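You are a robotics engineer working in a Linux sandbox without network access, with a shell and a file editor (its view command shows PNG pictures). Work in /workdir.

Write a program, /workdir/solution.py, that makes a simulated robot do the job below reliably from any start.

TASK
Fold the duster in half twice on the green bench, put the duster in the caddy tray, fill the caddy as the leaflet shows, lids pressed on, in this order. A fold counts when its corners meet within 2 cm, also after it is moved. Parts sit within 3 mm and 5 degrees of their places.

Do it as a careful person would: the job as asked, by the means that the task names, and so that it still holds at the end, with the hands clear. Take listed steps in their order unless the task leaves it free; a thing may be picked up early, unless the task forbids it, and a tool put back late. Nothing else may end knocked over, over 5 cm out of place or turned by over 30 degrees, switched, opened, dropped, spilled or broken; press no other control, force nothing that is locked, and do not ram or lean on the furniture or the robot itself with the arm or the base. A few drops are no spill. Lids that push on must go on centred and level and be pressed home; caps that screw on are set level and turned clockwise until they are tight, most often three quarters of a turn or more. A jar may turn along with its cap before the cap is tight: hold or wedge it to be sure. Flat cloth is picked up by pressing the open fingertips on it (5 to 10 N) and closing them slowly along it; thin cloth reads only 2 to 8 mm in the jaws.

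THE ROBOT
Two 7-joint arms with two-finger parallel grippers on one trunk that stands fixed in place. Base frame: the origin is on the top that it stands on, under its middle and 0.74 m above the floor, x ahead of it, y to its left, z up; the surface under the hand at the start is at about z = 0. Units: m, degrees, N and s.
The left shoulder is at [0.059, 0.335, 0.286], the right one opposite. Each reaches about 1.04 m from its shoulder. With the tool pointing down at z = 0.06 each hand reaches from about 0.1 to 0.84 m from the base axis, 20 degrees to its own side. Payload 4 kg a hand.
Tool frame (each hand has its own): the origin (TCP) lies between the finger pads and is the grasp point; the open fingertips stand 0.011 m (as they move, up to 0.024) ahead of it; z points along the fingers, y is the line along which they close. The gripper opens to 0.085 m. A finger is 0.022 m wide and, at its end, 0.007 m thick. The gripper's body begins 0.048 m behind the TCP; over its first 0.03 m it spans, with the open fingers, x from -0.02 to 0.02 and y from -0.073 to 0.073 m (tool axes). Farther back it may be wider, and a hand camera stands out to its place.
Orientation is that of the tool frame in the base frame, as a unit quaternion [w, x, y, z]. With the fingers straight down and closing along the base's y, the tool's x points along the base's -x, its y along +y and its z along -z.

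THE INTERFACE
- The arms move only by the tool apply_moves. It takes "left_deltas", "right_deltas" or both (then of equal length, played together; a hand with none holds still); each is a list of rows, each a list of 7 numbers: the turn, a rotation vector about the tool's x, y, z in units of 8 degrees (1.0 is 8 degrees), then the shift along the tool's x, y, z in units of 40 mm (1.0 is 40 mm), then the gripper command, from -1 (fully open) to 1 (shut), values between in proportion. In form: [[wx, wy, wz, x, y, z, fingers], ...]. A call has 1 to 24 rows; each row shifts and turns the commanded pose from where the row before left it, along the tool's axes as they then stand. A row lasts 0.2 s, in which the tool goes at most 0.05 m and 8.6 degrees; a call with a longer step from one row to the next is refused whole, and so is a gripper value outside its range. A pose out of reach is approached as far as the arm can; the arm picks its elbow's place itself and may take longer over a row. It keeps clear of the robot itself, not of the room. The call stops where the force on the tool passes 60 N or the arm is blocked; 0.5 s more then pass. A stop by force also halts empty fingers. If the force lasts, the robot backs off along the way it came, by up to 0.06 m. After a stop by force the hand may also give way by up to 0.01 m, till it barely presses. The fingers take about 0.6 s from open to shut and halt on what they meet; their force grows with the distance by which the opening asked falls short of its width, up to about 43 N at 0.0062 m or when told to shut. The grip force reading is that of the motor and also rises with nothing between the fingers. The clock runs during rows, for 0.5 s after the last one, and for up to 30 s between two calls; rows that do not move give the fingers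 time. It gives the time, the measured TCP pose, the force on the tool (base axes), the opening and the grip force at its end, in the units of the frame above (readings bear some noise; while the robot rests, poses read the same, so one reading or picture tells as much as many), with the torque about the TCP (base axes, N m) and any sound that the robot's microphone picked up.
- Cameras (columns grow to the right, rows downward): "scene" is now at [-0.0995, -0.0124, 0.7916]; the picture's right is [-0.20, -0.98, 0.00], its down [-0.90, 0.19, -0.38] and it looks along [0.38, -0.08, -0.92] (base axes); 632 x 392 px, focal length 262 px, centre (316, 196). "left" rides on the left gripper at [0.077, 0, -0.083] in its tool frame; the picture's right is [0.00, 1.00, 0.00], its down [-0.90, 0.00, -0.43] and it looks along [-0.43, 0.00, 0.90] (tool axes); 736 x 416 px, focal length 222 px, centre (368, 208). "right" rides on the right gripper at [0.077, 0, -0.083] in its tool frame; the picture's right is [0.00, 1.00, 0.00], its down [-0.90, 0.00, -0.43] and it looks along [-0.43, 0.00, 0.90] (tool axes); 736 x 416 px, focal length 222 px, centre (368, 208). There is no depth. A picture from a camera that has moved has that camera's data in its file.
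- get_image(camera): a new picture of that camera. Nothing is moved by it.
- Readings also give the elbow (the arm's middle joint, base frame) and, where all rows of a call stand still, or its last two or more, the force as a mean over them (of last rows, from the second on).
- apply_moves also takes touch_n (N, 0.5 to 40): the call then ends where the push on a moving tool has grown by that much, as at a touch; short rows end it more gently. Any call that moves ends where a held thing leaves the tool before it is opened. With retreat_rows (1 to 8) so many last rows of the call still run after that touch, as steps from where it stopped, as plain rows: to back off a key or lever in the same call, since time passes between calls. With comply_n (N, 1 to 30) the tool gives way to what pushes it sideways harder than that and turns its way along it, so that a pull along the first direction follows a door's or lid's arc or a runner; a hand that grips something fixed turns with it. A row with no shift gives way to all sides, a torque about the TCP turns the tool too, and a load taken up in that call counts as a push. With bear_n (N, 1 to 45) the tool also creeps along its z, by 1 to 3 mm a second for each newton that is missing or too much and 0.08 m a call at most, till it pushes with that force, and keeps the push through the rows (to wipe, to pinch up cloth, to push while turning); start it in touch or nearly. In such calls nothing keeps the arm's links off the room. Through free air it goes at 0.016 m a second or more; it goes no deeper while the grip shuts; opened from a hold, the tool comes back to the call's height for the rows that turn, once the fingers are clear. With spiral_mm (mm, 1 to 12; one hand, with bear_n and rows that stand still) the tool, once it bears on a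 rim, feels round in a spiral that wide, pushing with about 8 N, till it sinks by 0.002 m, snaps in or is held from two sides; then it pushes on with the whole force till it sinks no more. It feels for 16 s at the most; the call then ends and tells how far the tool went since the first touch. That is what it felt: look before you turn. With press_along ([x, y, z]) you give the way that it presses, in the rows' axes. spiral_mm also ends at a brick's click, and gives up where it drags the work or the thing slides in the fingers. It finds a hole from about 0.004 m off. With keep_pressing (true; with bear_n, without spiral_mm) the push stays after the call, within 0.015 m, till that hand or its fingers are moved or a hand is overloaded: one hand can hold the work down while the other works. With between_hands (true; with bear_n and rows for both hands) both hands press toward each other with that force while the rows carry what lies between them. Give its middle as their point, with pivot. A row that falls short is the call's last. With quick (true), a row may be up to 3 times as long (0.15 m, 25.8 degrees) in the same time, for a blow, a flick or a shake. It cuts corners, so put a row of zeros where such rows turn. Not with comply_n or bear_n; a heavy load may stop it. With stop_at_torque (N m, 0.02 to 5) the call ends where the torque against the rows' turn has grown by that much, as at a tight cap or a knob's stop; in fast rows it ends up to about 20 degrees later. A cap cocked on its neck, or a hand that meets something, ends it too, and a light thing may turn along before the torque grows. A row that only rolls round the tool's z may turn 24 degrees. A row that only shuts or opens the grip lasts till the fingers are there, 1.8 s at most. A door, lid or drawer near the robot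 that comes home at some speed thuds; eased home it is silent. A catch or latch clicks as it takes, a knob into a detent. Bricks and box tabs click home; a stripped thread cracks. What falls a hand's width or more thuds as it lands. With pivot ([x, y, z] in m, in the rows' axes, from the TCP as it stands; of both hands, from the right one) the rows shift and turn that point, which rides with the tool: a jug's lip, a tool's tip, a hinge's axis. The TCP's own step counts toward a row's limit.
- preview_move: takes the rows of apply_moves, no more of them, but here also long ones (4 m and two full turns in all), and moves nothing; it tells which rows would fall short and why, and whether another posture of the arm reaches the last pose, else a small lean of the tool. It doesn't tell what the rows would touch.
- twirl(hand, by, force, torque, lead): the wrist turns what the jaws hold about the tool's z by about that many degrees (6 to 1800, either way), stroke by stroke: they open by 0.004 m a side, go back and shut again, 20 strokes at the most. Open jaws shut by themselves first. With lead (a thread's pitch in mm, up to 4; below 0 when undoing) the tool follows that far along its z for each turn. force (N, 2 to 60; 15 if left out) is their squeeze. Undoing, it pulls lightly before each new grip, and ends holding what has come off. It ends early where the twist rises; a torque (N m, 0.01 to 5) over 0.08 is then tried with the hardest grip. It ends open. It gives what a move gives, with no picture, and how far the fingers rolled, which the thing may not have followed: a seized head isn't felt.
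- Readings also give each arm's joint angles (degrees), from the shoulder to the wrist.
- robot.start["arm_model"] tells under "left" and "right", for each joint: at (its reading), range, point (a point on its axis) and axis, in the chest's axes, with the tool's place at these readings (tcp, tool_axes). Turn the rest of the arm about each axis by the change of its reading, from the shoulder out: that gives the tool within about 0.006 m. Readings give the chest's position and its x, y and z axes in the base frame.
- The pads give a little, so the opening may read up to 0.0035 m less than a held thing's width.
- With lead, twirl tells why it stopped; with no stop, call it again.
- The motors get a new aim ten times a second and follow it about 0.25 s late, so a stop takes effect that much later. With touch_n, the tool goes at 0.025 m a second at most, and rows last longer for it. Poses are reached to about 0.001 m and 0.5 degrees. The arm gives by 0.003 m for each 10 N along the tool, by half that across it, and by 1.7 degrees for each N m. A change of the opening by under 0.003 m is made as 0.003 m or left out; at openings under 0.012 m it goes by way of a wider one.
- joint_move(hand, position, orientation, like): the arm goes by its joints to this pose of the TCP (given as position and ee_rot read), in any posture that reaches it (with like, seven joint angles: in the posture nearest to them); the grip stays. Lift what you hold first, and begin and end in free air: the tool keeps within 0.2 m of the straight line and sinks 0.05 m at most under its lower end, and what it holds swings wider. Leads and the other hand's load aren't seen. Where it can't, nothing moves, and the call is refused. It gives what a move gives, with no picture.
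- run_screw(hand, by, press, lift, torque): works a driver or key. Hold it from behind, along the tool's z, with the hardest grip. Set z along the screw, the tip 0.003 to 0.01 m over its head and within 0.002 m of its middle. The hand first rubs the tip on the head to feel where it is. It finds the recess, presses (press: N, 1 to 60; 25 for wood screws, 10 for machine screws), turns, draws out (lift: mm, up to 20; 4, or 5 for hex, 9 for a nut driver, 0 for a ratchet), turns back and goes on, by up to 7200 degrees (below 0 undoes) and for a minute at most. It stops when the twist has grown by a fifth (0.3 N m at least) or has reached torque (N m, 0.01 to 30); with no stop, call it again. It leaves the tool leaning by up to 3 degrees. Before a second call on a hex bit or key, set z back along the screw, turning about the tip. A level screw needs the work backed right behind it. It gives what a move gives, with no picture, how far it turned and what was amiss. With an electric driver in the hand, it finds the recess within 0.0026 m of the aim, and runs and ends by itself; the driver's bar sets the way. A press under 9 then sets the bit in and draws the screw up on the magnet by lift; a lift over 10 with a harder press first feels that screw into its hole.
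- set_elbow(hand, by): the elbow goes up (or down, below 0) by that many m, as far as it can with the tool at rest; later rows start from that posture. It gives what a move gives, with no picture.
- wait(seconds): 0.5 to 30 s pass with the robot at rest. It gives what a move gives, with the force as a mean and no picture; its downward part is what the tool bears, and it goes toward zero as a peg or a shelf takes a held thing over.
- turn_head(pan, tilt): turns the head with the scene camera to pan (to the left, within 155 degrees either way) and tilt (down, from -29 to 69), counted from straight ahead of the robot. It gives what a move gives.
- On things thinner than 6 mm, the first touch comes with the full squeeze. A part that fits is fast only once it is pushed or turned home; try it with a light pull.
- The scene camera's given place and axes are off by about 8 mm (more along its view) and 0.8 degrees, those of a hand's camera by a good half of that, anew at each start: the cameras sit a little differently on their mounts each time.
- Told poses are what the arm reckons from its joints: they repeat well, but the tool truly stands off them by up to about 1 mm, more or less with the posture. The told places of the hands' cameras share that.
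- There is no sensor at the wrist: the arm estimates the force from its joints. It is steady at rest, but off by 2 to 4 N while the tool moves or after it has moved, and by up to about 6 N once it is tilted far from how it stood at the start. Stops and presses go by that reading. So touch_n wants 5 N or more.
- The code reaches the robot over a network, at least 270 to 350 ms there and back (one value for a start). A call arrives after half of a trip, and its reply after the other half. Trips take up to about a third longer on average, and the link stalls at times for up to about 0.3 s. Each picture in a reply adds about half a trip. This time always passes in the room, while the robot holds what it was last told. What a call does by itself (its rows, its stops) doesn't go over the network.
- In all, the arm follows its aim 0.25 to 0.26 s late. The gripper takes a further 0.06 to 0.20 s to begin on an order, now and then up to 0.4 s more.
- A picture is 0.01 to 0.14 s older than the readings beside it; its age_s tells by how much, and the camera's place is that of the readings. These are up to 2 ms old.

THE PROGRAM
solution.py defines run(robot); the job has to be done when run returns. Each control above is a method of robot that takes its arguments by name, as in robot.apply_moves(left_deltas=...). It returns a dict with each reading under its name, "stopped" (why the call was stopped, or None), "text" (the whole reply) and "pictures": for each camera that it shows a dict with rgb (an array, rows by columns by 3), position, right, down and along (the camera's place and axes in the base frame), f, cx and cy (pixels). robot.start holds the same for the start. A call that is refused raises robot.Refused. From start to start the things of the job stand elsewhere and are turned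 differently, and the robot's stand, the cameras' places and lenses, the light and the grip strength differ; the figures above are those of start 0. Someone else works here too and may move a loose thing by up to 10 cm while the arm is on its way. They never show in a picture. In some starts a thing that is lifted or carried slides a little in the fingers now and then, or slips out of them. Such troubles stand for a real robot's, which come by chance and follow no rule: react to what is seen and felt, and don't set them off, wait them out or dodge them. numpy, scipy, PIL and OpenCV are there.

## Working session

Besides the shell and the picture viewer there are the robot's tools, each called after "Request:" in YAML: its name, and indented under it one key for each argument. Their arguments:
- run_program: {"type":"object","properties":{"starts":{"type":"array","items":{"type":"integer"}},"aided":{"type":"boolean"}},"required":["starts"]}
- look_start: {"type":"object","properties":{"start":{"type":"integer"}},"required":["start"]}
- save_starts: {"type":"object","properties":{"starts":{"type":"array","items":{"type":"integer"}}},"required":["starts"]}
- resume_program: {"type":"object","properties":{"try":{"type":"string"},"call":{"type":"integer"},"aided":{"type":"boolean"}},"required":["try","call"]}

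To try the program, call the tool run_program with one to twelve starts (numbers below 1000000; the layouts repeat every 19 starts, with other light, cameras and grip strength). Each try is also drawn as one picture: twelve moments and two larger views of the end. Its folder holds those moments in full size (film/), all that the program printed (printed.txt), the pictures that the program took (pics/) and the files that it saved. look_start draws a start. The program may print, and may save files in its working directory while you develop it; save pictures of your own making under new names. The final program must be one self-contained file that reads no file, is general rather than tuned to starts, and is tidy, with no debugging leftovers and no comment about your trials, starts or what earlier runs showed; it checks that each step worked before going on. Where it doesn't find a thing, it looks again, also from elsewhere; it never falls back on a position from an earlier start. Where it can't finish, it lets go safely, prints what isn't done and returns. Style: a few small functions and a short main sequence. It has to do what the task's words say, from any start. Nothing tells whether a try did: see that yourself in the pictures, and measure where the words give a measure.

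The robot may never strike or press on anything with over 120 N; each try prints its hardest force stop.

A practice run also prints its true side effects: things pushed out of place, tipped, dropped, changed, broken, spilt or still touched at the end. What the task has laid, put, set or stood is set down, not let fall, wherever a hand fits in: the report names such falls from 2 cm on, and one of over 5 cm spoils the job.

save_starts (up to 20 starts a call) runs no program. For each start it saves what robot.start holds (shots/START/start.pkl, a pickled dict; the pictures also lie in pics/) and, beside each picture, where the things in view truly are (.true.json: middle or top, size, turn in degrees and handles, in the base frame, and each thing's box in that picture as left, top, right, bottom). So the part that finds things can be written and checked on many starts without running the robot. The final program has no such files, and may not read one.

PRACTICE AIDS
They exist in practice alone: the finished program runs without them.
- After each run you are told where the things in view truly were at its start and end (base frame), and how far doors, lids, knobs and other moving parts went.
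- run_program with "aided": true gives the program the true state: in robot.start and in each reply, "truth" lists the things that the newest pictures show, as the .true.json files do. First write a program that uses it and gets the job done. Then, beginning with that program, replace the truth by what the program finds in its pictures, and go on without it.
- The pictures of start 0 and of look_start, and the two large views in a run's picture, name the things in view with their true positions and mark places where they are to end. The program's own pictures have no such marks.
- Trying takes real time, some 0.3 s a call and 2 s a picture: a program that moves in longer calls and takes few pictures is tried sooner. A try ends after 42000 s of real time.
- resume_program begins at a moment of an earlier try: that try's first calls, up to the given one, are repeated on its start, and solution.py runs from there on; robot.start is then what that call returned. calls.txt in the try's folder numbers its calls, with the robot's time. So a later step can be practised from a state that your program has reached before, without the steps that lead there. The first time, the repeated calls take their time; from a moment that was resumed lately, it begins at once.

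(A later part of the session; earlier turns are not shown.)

Request:
resume_program:
  try: "016_start0"
  call: 83
  aided: true

```text
start 0: the program ran to its end; ended at 384 s after 73 calls; force stops 0; side effects: none; picture: runs/018_start0/film.png
truly, at the start (base frame, m): duster middle [0.365, 0.42, 0.017], its own corners [[0.29, 0.347, 0.012], [0.268, 0.432, 0.014], [0.429, 0.43, 0.001], [0.409, 0.327, 0.001]], 25% lying open; green bench top [0.375, -0.085, 0.0], turned 90.0 degrees; caddy tray top [0.415, -0.028, 0.018], turned 90.0 degrees; small oil bottle middle [0.147, -0.386, 0.015], turned -90.0 degrees; small cleaner bottle middle [0.269, -0.431, 0.015], turned 180.0 degrees; small cream bottle middle [0.278, -0.203, 0.053], turned 119.0 degrees; polish tin middle [0.195, 0.052, 0.022], turned -177.0 degrees; polish tin middle [0.272, -0.048, 0.026], turned 83.0 degrees; shine brush middle [0.187, -0.301, 0.023], turned 127.0 degrees; polish knob middle [0.357, -0.447, 0.014], turned -37.0 degrees; polish lid middle [0.466, -0.357, 0.017], turned 21.0 degrees; polish lid middle [0.201, -0.122, 0.016], turned -10.0 degrees; care caddy middle [0.415, -0.107, 0.026], turned -90.0 degrees; caddy board middle [0.365, -0.155, 0.006], turned -90.0 degrees; caddy leaflet middle [0.664, -0.065, 0.133], turned -93.0 degrees
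truly, at the end (base frame, m): duster middle [0.414, -0.037, 0.025], its own corners [[0.477, 0.038, 0.022], [0.469, 0.048, 0.019], [0.479, -0.011, 0.019], [0.467, -0.014, 0.019]], 28% lying open; green bench top [0.375, -0.085, 0.0], turned 90.0 degrees; caddy tray top [0.415, -0.028, 0.018], turned 90.0 degrees; small oil bottle middle [0.147, -0.386, 0.015], turned -90.0 degrees; small cleaner bottle middle [0.269, -0.431, 0.015], turned 180.0 degrees; small cream bottle middle [0.278, -0.203, 0.053], turned 119.0 degrees; polish tin middle [0.195, 0.052, 0.022], turned -177.0 degrees; polish tin middle [0.272, -0.048, 0.026], turned 83.0 degrees; shine brush middle [0.187, -0.301, 0.023], turned 127.0 degrees; polish knob middle [0.357, -0.447, 0.014], turned -37.0 degrees; polish lid middle [0.466, -0.357, 0.017], turned 21.0 degrees; polish lid middle [0.201, -0.122, 0.016], turned -10.0 degrees; care caddy middle [0.415, -0.107, 0.026], turned -90.0 degrees; caddy board middle [0.365, -0.155, 0.006], turned -90.0 degrees; caddy leaflet middle [0.664, -0.065, 0.133], turned -93.0 degrees
truly, parts that move: brown mailer right inner wall turns from 90 (shut) to 0 (open) degrees: 0 at the start, 0 to 0 on the way, 0 at the end; brown mailer right wall top turns from 90 (shut) to 0 (open) degrees: 0 at the start, 0 to 0 on the way, 0 at the end; brown mailer right lid wing turns from 90 (shut) to 0 (open) degrees: 0 at the start, 0 to 0 on the way, 0 at the end
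```

Request:
resume_program:
  try: "016_start7"
  call: 68
  aided: true

```text
start 7: the program ran to its end; ended at 348 s after 73 calls; force stops 0; side effects: none; picture: runs/019_start7/film.png
truly, at the start (base frame, m): duster middle [0.412, 0.358, 0.016], its own corners [[0.336, 0.304, 0.001], [0.322, 0.392, 0.011], [0.485, 0.348, 0.001], [0.445, 0.264, 0.001]], 25% lying open; green bench top [0.375, -0.085, 0.0], turned 90.0 degrees; caddy tray top [0.415, -0.028, 0.018], turned 90.0 degrees; small oil bottle middle [0.386, -0.407, 0.041], turned -50.0 degrees; small cleaner bottle middle [0.522, -0.345, 0.053], turned -94.0 degrees; small cream bottle middle [0.328, -0.431, 0.015], turned 0.0 degrees; polish tin middle [0.231, 0.093, 0.021], turned -31.0 degrees; polish tin middle [0.213, -0.015, 0.026], turned -40.0 degrees; shine brush middle [0.209, -0.311, 0.028], turned 47.0 degrees; polish knob middle [0.218, -0.386, 0.035], turned -31.0 degrees; polish lid middle [0.25, -0.217, 0.017], turned 90.0 degrees; polish lid middle [0.25, -0.131, 0.017], turned 90.0 degrees; care caddy middle [0.415, -0.107, 0.026], turned -90.0 degrees; caddy board middle [0.365, -0.155, 0.006], turned -90.0 degrees; caddy leaflet middle [0.648, -0.082, 0.133], turned -92.0 degrees
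truly, at the end (base frame, m): duster middle [0.403, -0.028, 0.022], its own corners [[0.477, 0.044, 0.022], [0.467, 0.039, 0.026], [0.482, 0.028, 0.034], [0.465, 0.024, 0.026]], 27% lying open; green bench top [0.375, -0.085, 0.0], turned 90.0 degrees; caddy tray top [0.415, -0.028, 0.018], turned 90.0 degrees; small oil bottle middle [0.386, -0.407, 0.041], turned -50.0 degrees; small cleaner bottle middle [0.522, -0.345, 0.053], turned -94.0 degrees; small cream bottle middle [0.328, -0.431, 0.015], turned 0.0 degrees; polish tin middle [0.231, 0.093, 0.021], turned -31.0 degrees; polish tin middle [0.213, -0.015, 0.026], turned -40.0 degrees; shine brush middle [0.209, -0.311, 0.028], turned 47.0 degrees; polish knob middle [0.218, -0.386, 0.035], turned -31.0 degrees; polish lid middle [0.25, -0.217, 0.017], turned 90.0 degrees; polish lid middle [0.25, -0.131, 0.017], turned 90.0 degrees; care caddy middle [0.415, -0.107, 0.026], turned -90.0 degrees; caddy board middle [0.365, -0.155, 0.006], turned -90.0 degrees; caddy leaflet middle [0.648, -0.082, 0.133], turned -92.0 degrees
truly, parts that move: brown mailer right inner wall turns from 90 (shut) to 0 (open) degrees: 0 at the start, 0 to 0 on the way, 0 at the end; brown mailer right wall top turns from 90 (shut) to 0 (open) degrees: 0 at the start, 0 to 0 on the way, 0 at the end; brown mailer right lid wing turns from 90 (shut) to 0 (open) degrees: 0 at the start, 0 to 0 on the way, 0 at the end
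```

```bash
cd /workdir; for r in runs/018* runs/019*; do cut -c1-200 $r/log.txt; done
```

```text
[    1] /workdir/runs/018_start0
[    2] flat 1 t 0 open 1.0 top 0.011 [[-244,-338,1],[-286,-47,1],[0,0,1],[34,-283,9]] near [284,290,285,284] max 417 c2 [577,542,1]
[   25] dab8 7 t 204.1 open 1.0 top 0.011 [[-244,-338,1],[-286,-47,1],[0,0,1],[34,-283,9]] near [284,290,285,284] max 417 c2 [577,542,1]
[   43] dab30 11 t 212.1 open 1.0 top 0.01 [[-244,-338,1],[-285,-47,1],[0,0,1],[35,-284,9]] near [284,289,286,284] max 417 c2 [577,542,1]
[   44] flat 12 t 212.1 open 1.0 top 0.01 [[-244,-338,1],[-285,-47,1],[0,0,1],[35,-284,9]] near [284,289,286,284] max 417 c2 [577,542,1]
[   91]   pinched 19 [(0.0029, 3), (0.0035, 9)] [[438,501,2],[471,253,1]]
[   93] pinch1 20 t 236.2 open 0.9 top 0.024 [[-215,-335,1],[-258,-42,1],[0,0,1],[32,-286,9]] near [252,261,261,252] max 398 c2 [564,542,1]
[  131] hang1 23 t 245.0 open 0.1 top 0.161 [[-301,2,21],[-6,0,18],[0,0,16],[-290,-6,21]] near [14,6,6,14] max 301 c2 [610,408,16]
[  159] laid1 25 t 250.6 open 0.49 top 0.024 [[-299,12,6],[-3,7,1],[0,0,2],[-294,6,1]] near [9,8,8,9] max 299 c2 [611,334,2]
[  181] FOLD1 32 t 263.5 open 0.51 top 0.015 [[-296,4,6],[-4,4,1],[0,0,3],[-291,-2,1]] near [9,6,6,9] max 296 c2 [608,341,3]
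[  267]   pinched 39 [(0.0045, 8), (0.0045, 8)] [[462,328,4],[462,219,1]]
[  271] pinch2 40 t 293.7 open 0.45 top 0.02 [[-266,3,6],[-4,1,1],[0,0,1],[-262,-3,1]] near [9,4,4,9] max 266 c2 [596,343,1]
[  304] hang2 42 t 298.5 open 0.07 top 0.156 [[-20,-1,7],[-1,1,11],[0,0,5],[-14,-3,11]] near [7,6,6,7] max 20 c2 [557,331,5]
[  346] laid2 44 t 303.8 open 0.24 top 0.025 [[-11,-4,1],[-2,0,4],[0,0,3],[-1,-11,4]] near [10,2,2,11] max 13 c2 [495,335,3]
[  417] FOLD2 52 t 327.3 open 0.26 top 0.02 [[-10,-5,1],[-2,0,4],[0,0,2],[-1,-12,3]] near [10,3,3,12] max 12 c2 [495,335,2]
[  475]   pinched 59 [(0.0102, 8), (0.0035, 8)] [[360,320,5],[362,210,2]]
[  478] pinch3 60 t 351.3 open 0.23 top 0.02 [[-10,-6,1],[-10,-1,7],[0,0,5],[-1,-12,4]] near [8,8,10,11] max 15 c2 [489,340,5]
[  529] hang3 63 t 360.7 open 0.09 top 0.18 [[31,47,30],[57,60,51],[0,0,19],[-1,-3,19]] near [36,36,3,3] max 91 c2 [475,-10,19]
[  562] laid3 65 t 365.9 open 0.26 top 0.048 [[-1,48,23],[-9,59,19],[0,0,19],[-12,-3,19]] near [14,14,12,12] max 62 c2 [479,-11,19]
[  597] TRAY 73 t 383.7 open 0.28 top 0.047 [[-2,49,22],[-10,59,19],[0,0,19],[-12,-3,19]] near [13,13,12,12] max 62 c2 [479,-11,19]
[  247] /workdir/runs/019_start7
[  248] flat 1 t 0 open 0.99 top 0.023 [[-253,-333,1],[-288,-40,1],[0,0,1],[25,-287,23]] near [283,291,289,283] max 418 c2 [585,539,1]
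[  279] dab8 7 t 171.7 open 0.99 top 0.015 [[-253,-333,1],[-288,-40,1],[0,0,1],[29,-281,14]] near [287,291,283,283] max 418 c2 [585,539,1]
[  303] dab30 11 t 179.8 open 0.99 top 0.015 [[-251,-335,1],[-287,-41,1],[0,0,1],[27,-280,15]] near [284,290,282,282] max 419 c2 [585,539,1]
[  304] flat 12 t 179.8 open 0.99 top 0.015 [[-251,-335,1],[-287,-41,1],[0,0,1],[27,-280,15]] near [284,290,282,282] max 419 c2 [585,539,1]
[  358]   pinched 19 [(0.0023, 3), (0.0055, 9)] [[444,500,1],[471,253,3]]
[  361] pinch1 20 t 204.3 open 0.9 top 0.025 [[-222,-331,1],[-256,-36,1],[0,0,1],[24,-281,17]] near [252,259,259,252] max 399 c2 [570,539,1]
[  403] hang1 23 t 213.2 open 0.11 top 0.162 [[-298,-3,9],[-4,0,20],[0,0,16],[-285,-17,12]] near [19,6,6,19] max 298 c2 [612,405,16]
[  428] laid1 25 t 218.9 open 0.49 top 0.023 [[-299,8,4],[-4,6,1],[0,0,1],[-291,1,6]] near [11,7,7,11] max 299 c2 [611,337,1]
[  449] FOLD1 32 t 232.0 open 0.51 top 0.015 [[-295,1,4],[-3,3,1],[0,0,2],[-288,-5,6]] near [9,4,4,9] max 295 c2 [607,343,2]
[  525]   pinched 39 [(0.006, 8), (0.0037, 9)] [[462,328,3],[463,221,3]]
[  530] pinch2 40 t 259.1 open 0.47 top 0.022 [[-269,3,5],[-4,1,1],[0,0,1],[-265,-4,6]] near [8,4,4,8] max 269 c2 [597,345,1]
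[  572] hang2 42 t 263.9 open 0.06 top 0.155 [[-18,6,8],[-1,3,10],[0,0,3],[-12,-4,9]] near [12,8,8,12] max 20 c2 [557,330,3]
[  613] laid2 44 t 269.4 open 0.25 top 0.025 [[-14,6,3],[-2,-1,13],[0,0,12],[-6,-6,1]] near [15,2,2,14] max 18 c2 [496,335,12]
[  643] FOLD2 52 t 287.2 open 0.27 top 0.022 [[-14,7,3],[-3,0,14],[0,0,12],[-6,-6,1]] near [15,4,4,14] max 18 c2 [498,334,12]
[  708]   pinched 59 [(0.008, 8), (0.0071, 8)] [[360,318,4],[363,211,4]]
[  711] pinch3 60 t 313.5 open 0.24 top 0.027 [[-13,8,2],[-8,2,13],[0,0,14],[-5,-5,1]] near [13,8,8,14] max 19 c2 [489,334,14]
[  758] hang3 63 t 323.0 open 0.08 top 0.182 [[-34,17,34],[-7,7,51],[0,0,32],[-22,-4,41]] near [25,21,21,21] max 38 c2 [537,36,32]
[  799] laid3 65 t 328.7 open 0.24 top 0.048 [[-5,17,21],[-15,11,26],[0,0,34],[-17,-5,26]] near [13,13,19,16] max 26 c2 [483,29,34]
[  839] TRAY 73 t 347.1 open 0.27 top 0.042 [[-5,16,22],[-15,11,26],[0,0,34],[-17,-4,26]] near [12,12,19,15] max 24 c2 [482,28,34]
```

```bash
cd /workdir; ls runs/018_start0/pics runs/019_start7/pics | grep png | tr '\n' ' '; cat > dev/m.py <<'E'
# m.py run:i,j,k[+run:...] cols [scale] [crop x0,y0,x1,y1] : montage of recorded pictures, by index in the folder or name prefix
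import sys,glob,cv2,numpy as np
n=int(sys.argv[2]); s=float(sys.argv[3]) if len(sys.argv)>3 else 1
ims=[]
for part in sys.argv[1].split('+'):
    run,ks=part.split(':'); files=sorted(glob.glob(f'runs/{run}/pics/*.png'))
    for k in ks.split(','):
        for f in ([files[int(k)]] if k[0]=='-' else [f for f in files if f.split('/')[-1].startswith(k)]):
            im=cv2.resize(cv2.imread(f),(736,416))
            if len(sys.argv)>4: x0,y0,x1,y1=map(int,sys.argv[4].split(',')); im=im[y0:y1,x0:x1]
            im=cv2.resize(im,None,fx=s,fy=s,interpolation=cv2.INTER_CUBIC if s>1 else cv2.INTER_AREA); cv2.putText(im,run[:3]+run[9:]+' '+f.split('/')[-1][:-4],(3,14),0,.5,(255,255,255),1); ims.append(im)
ims+=[ims[0]*0]*(-len(ims)%n)
cv2.imwrite('v/a.png',np.vstack([np.hstack(ims[i:i+n]) for i in range(0,len(ims),n)]))
E
python3 dev/m.py 018_start0:-8,-6,-5,-4,-3,-1+019_start7:-8,-6,-5,-4,-3,-1 3 1.1 100,20,636,330
```

```text
110_scene.png 117_left.png 121_left.png 122_scene.png 131_left.png 135_left.png 137_left.png 145_left.png 155_left.png 157_left.png 159_left.png 168_left.png 178_left.png 181_left.png 183_left.png 192_left.png 090_scene.png 097_left.png 102_left.png 103_scene.png 113_left.png 116_left.png 119_left.png 127_left.png 136_left.png 139_left.png 141_left.png 150_left.png 160_left.png 163_left.png 165_left.png 174_left.png 
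```

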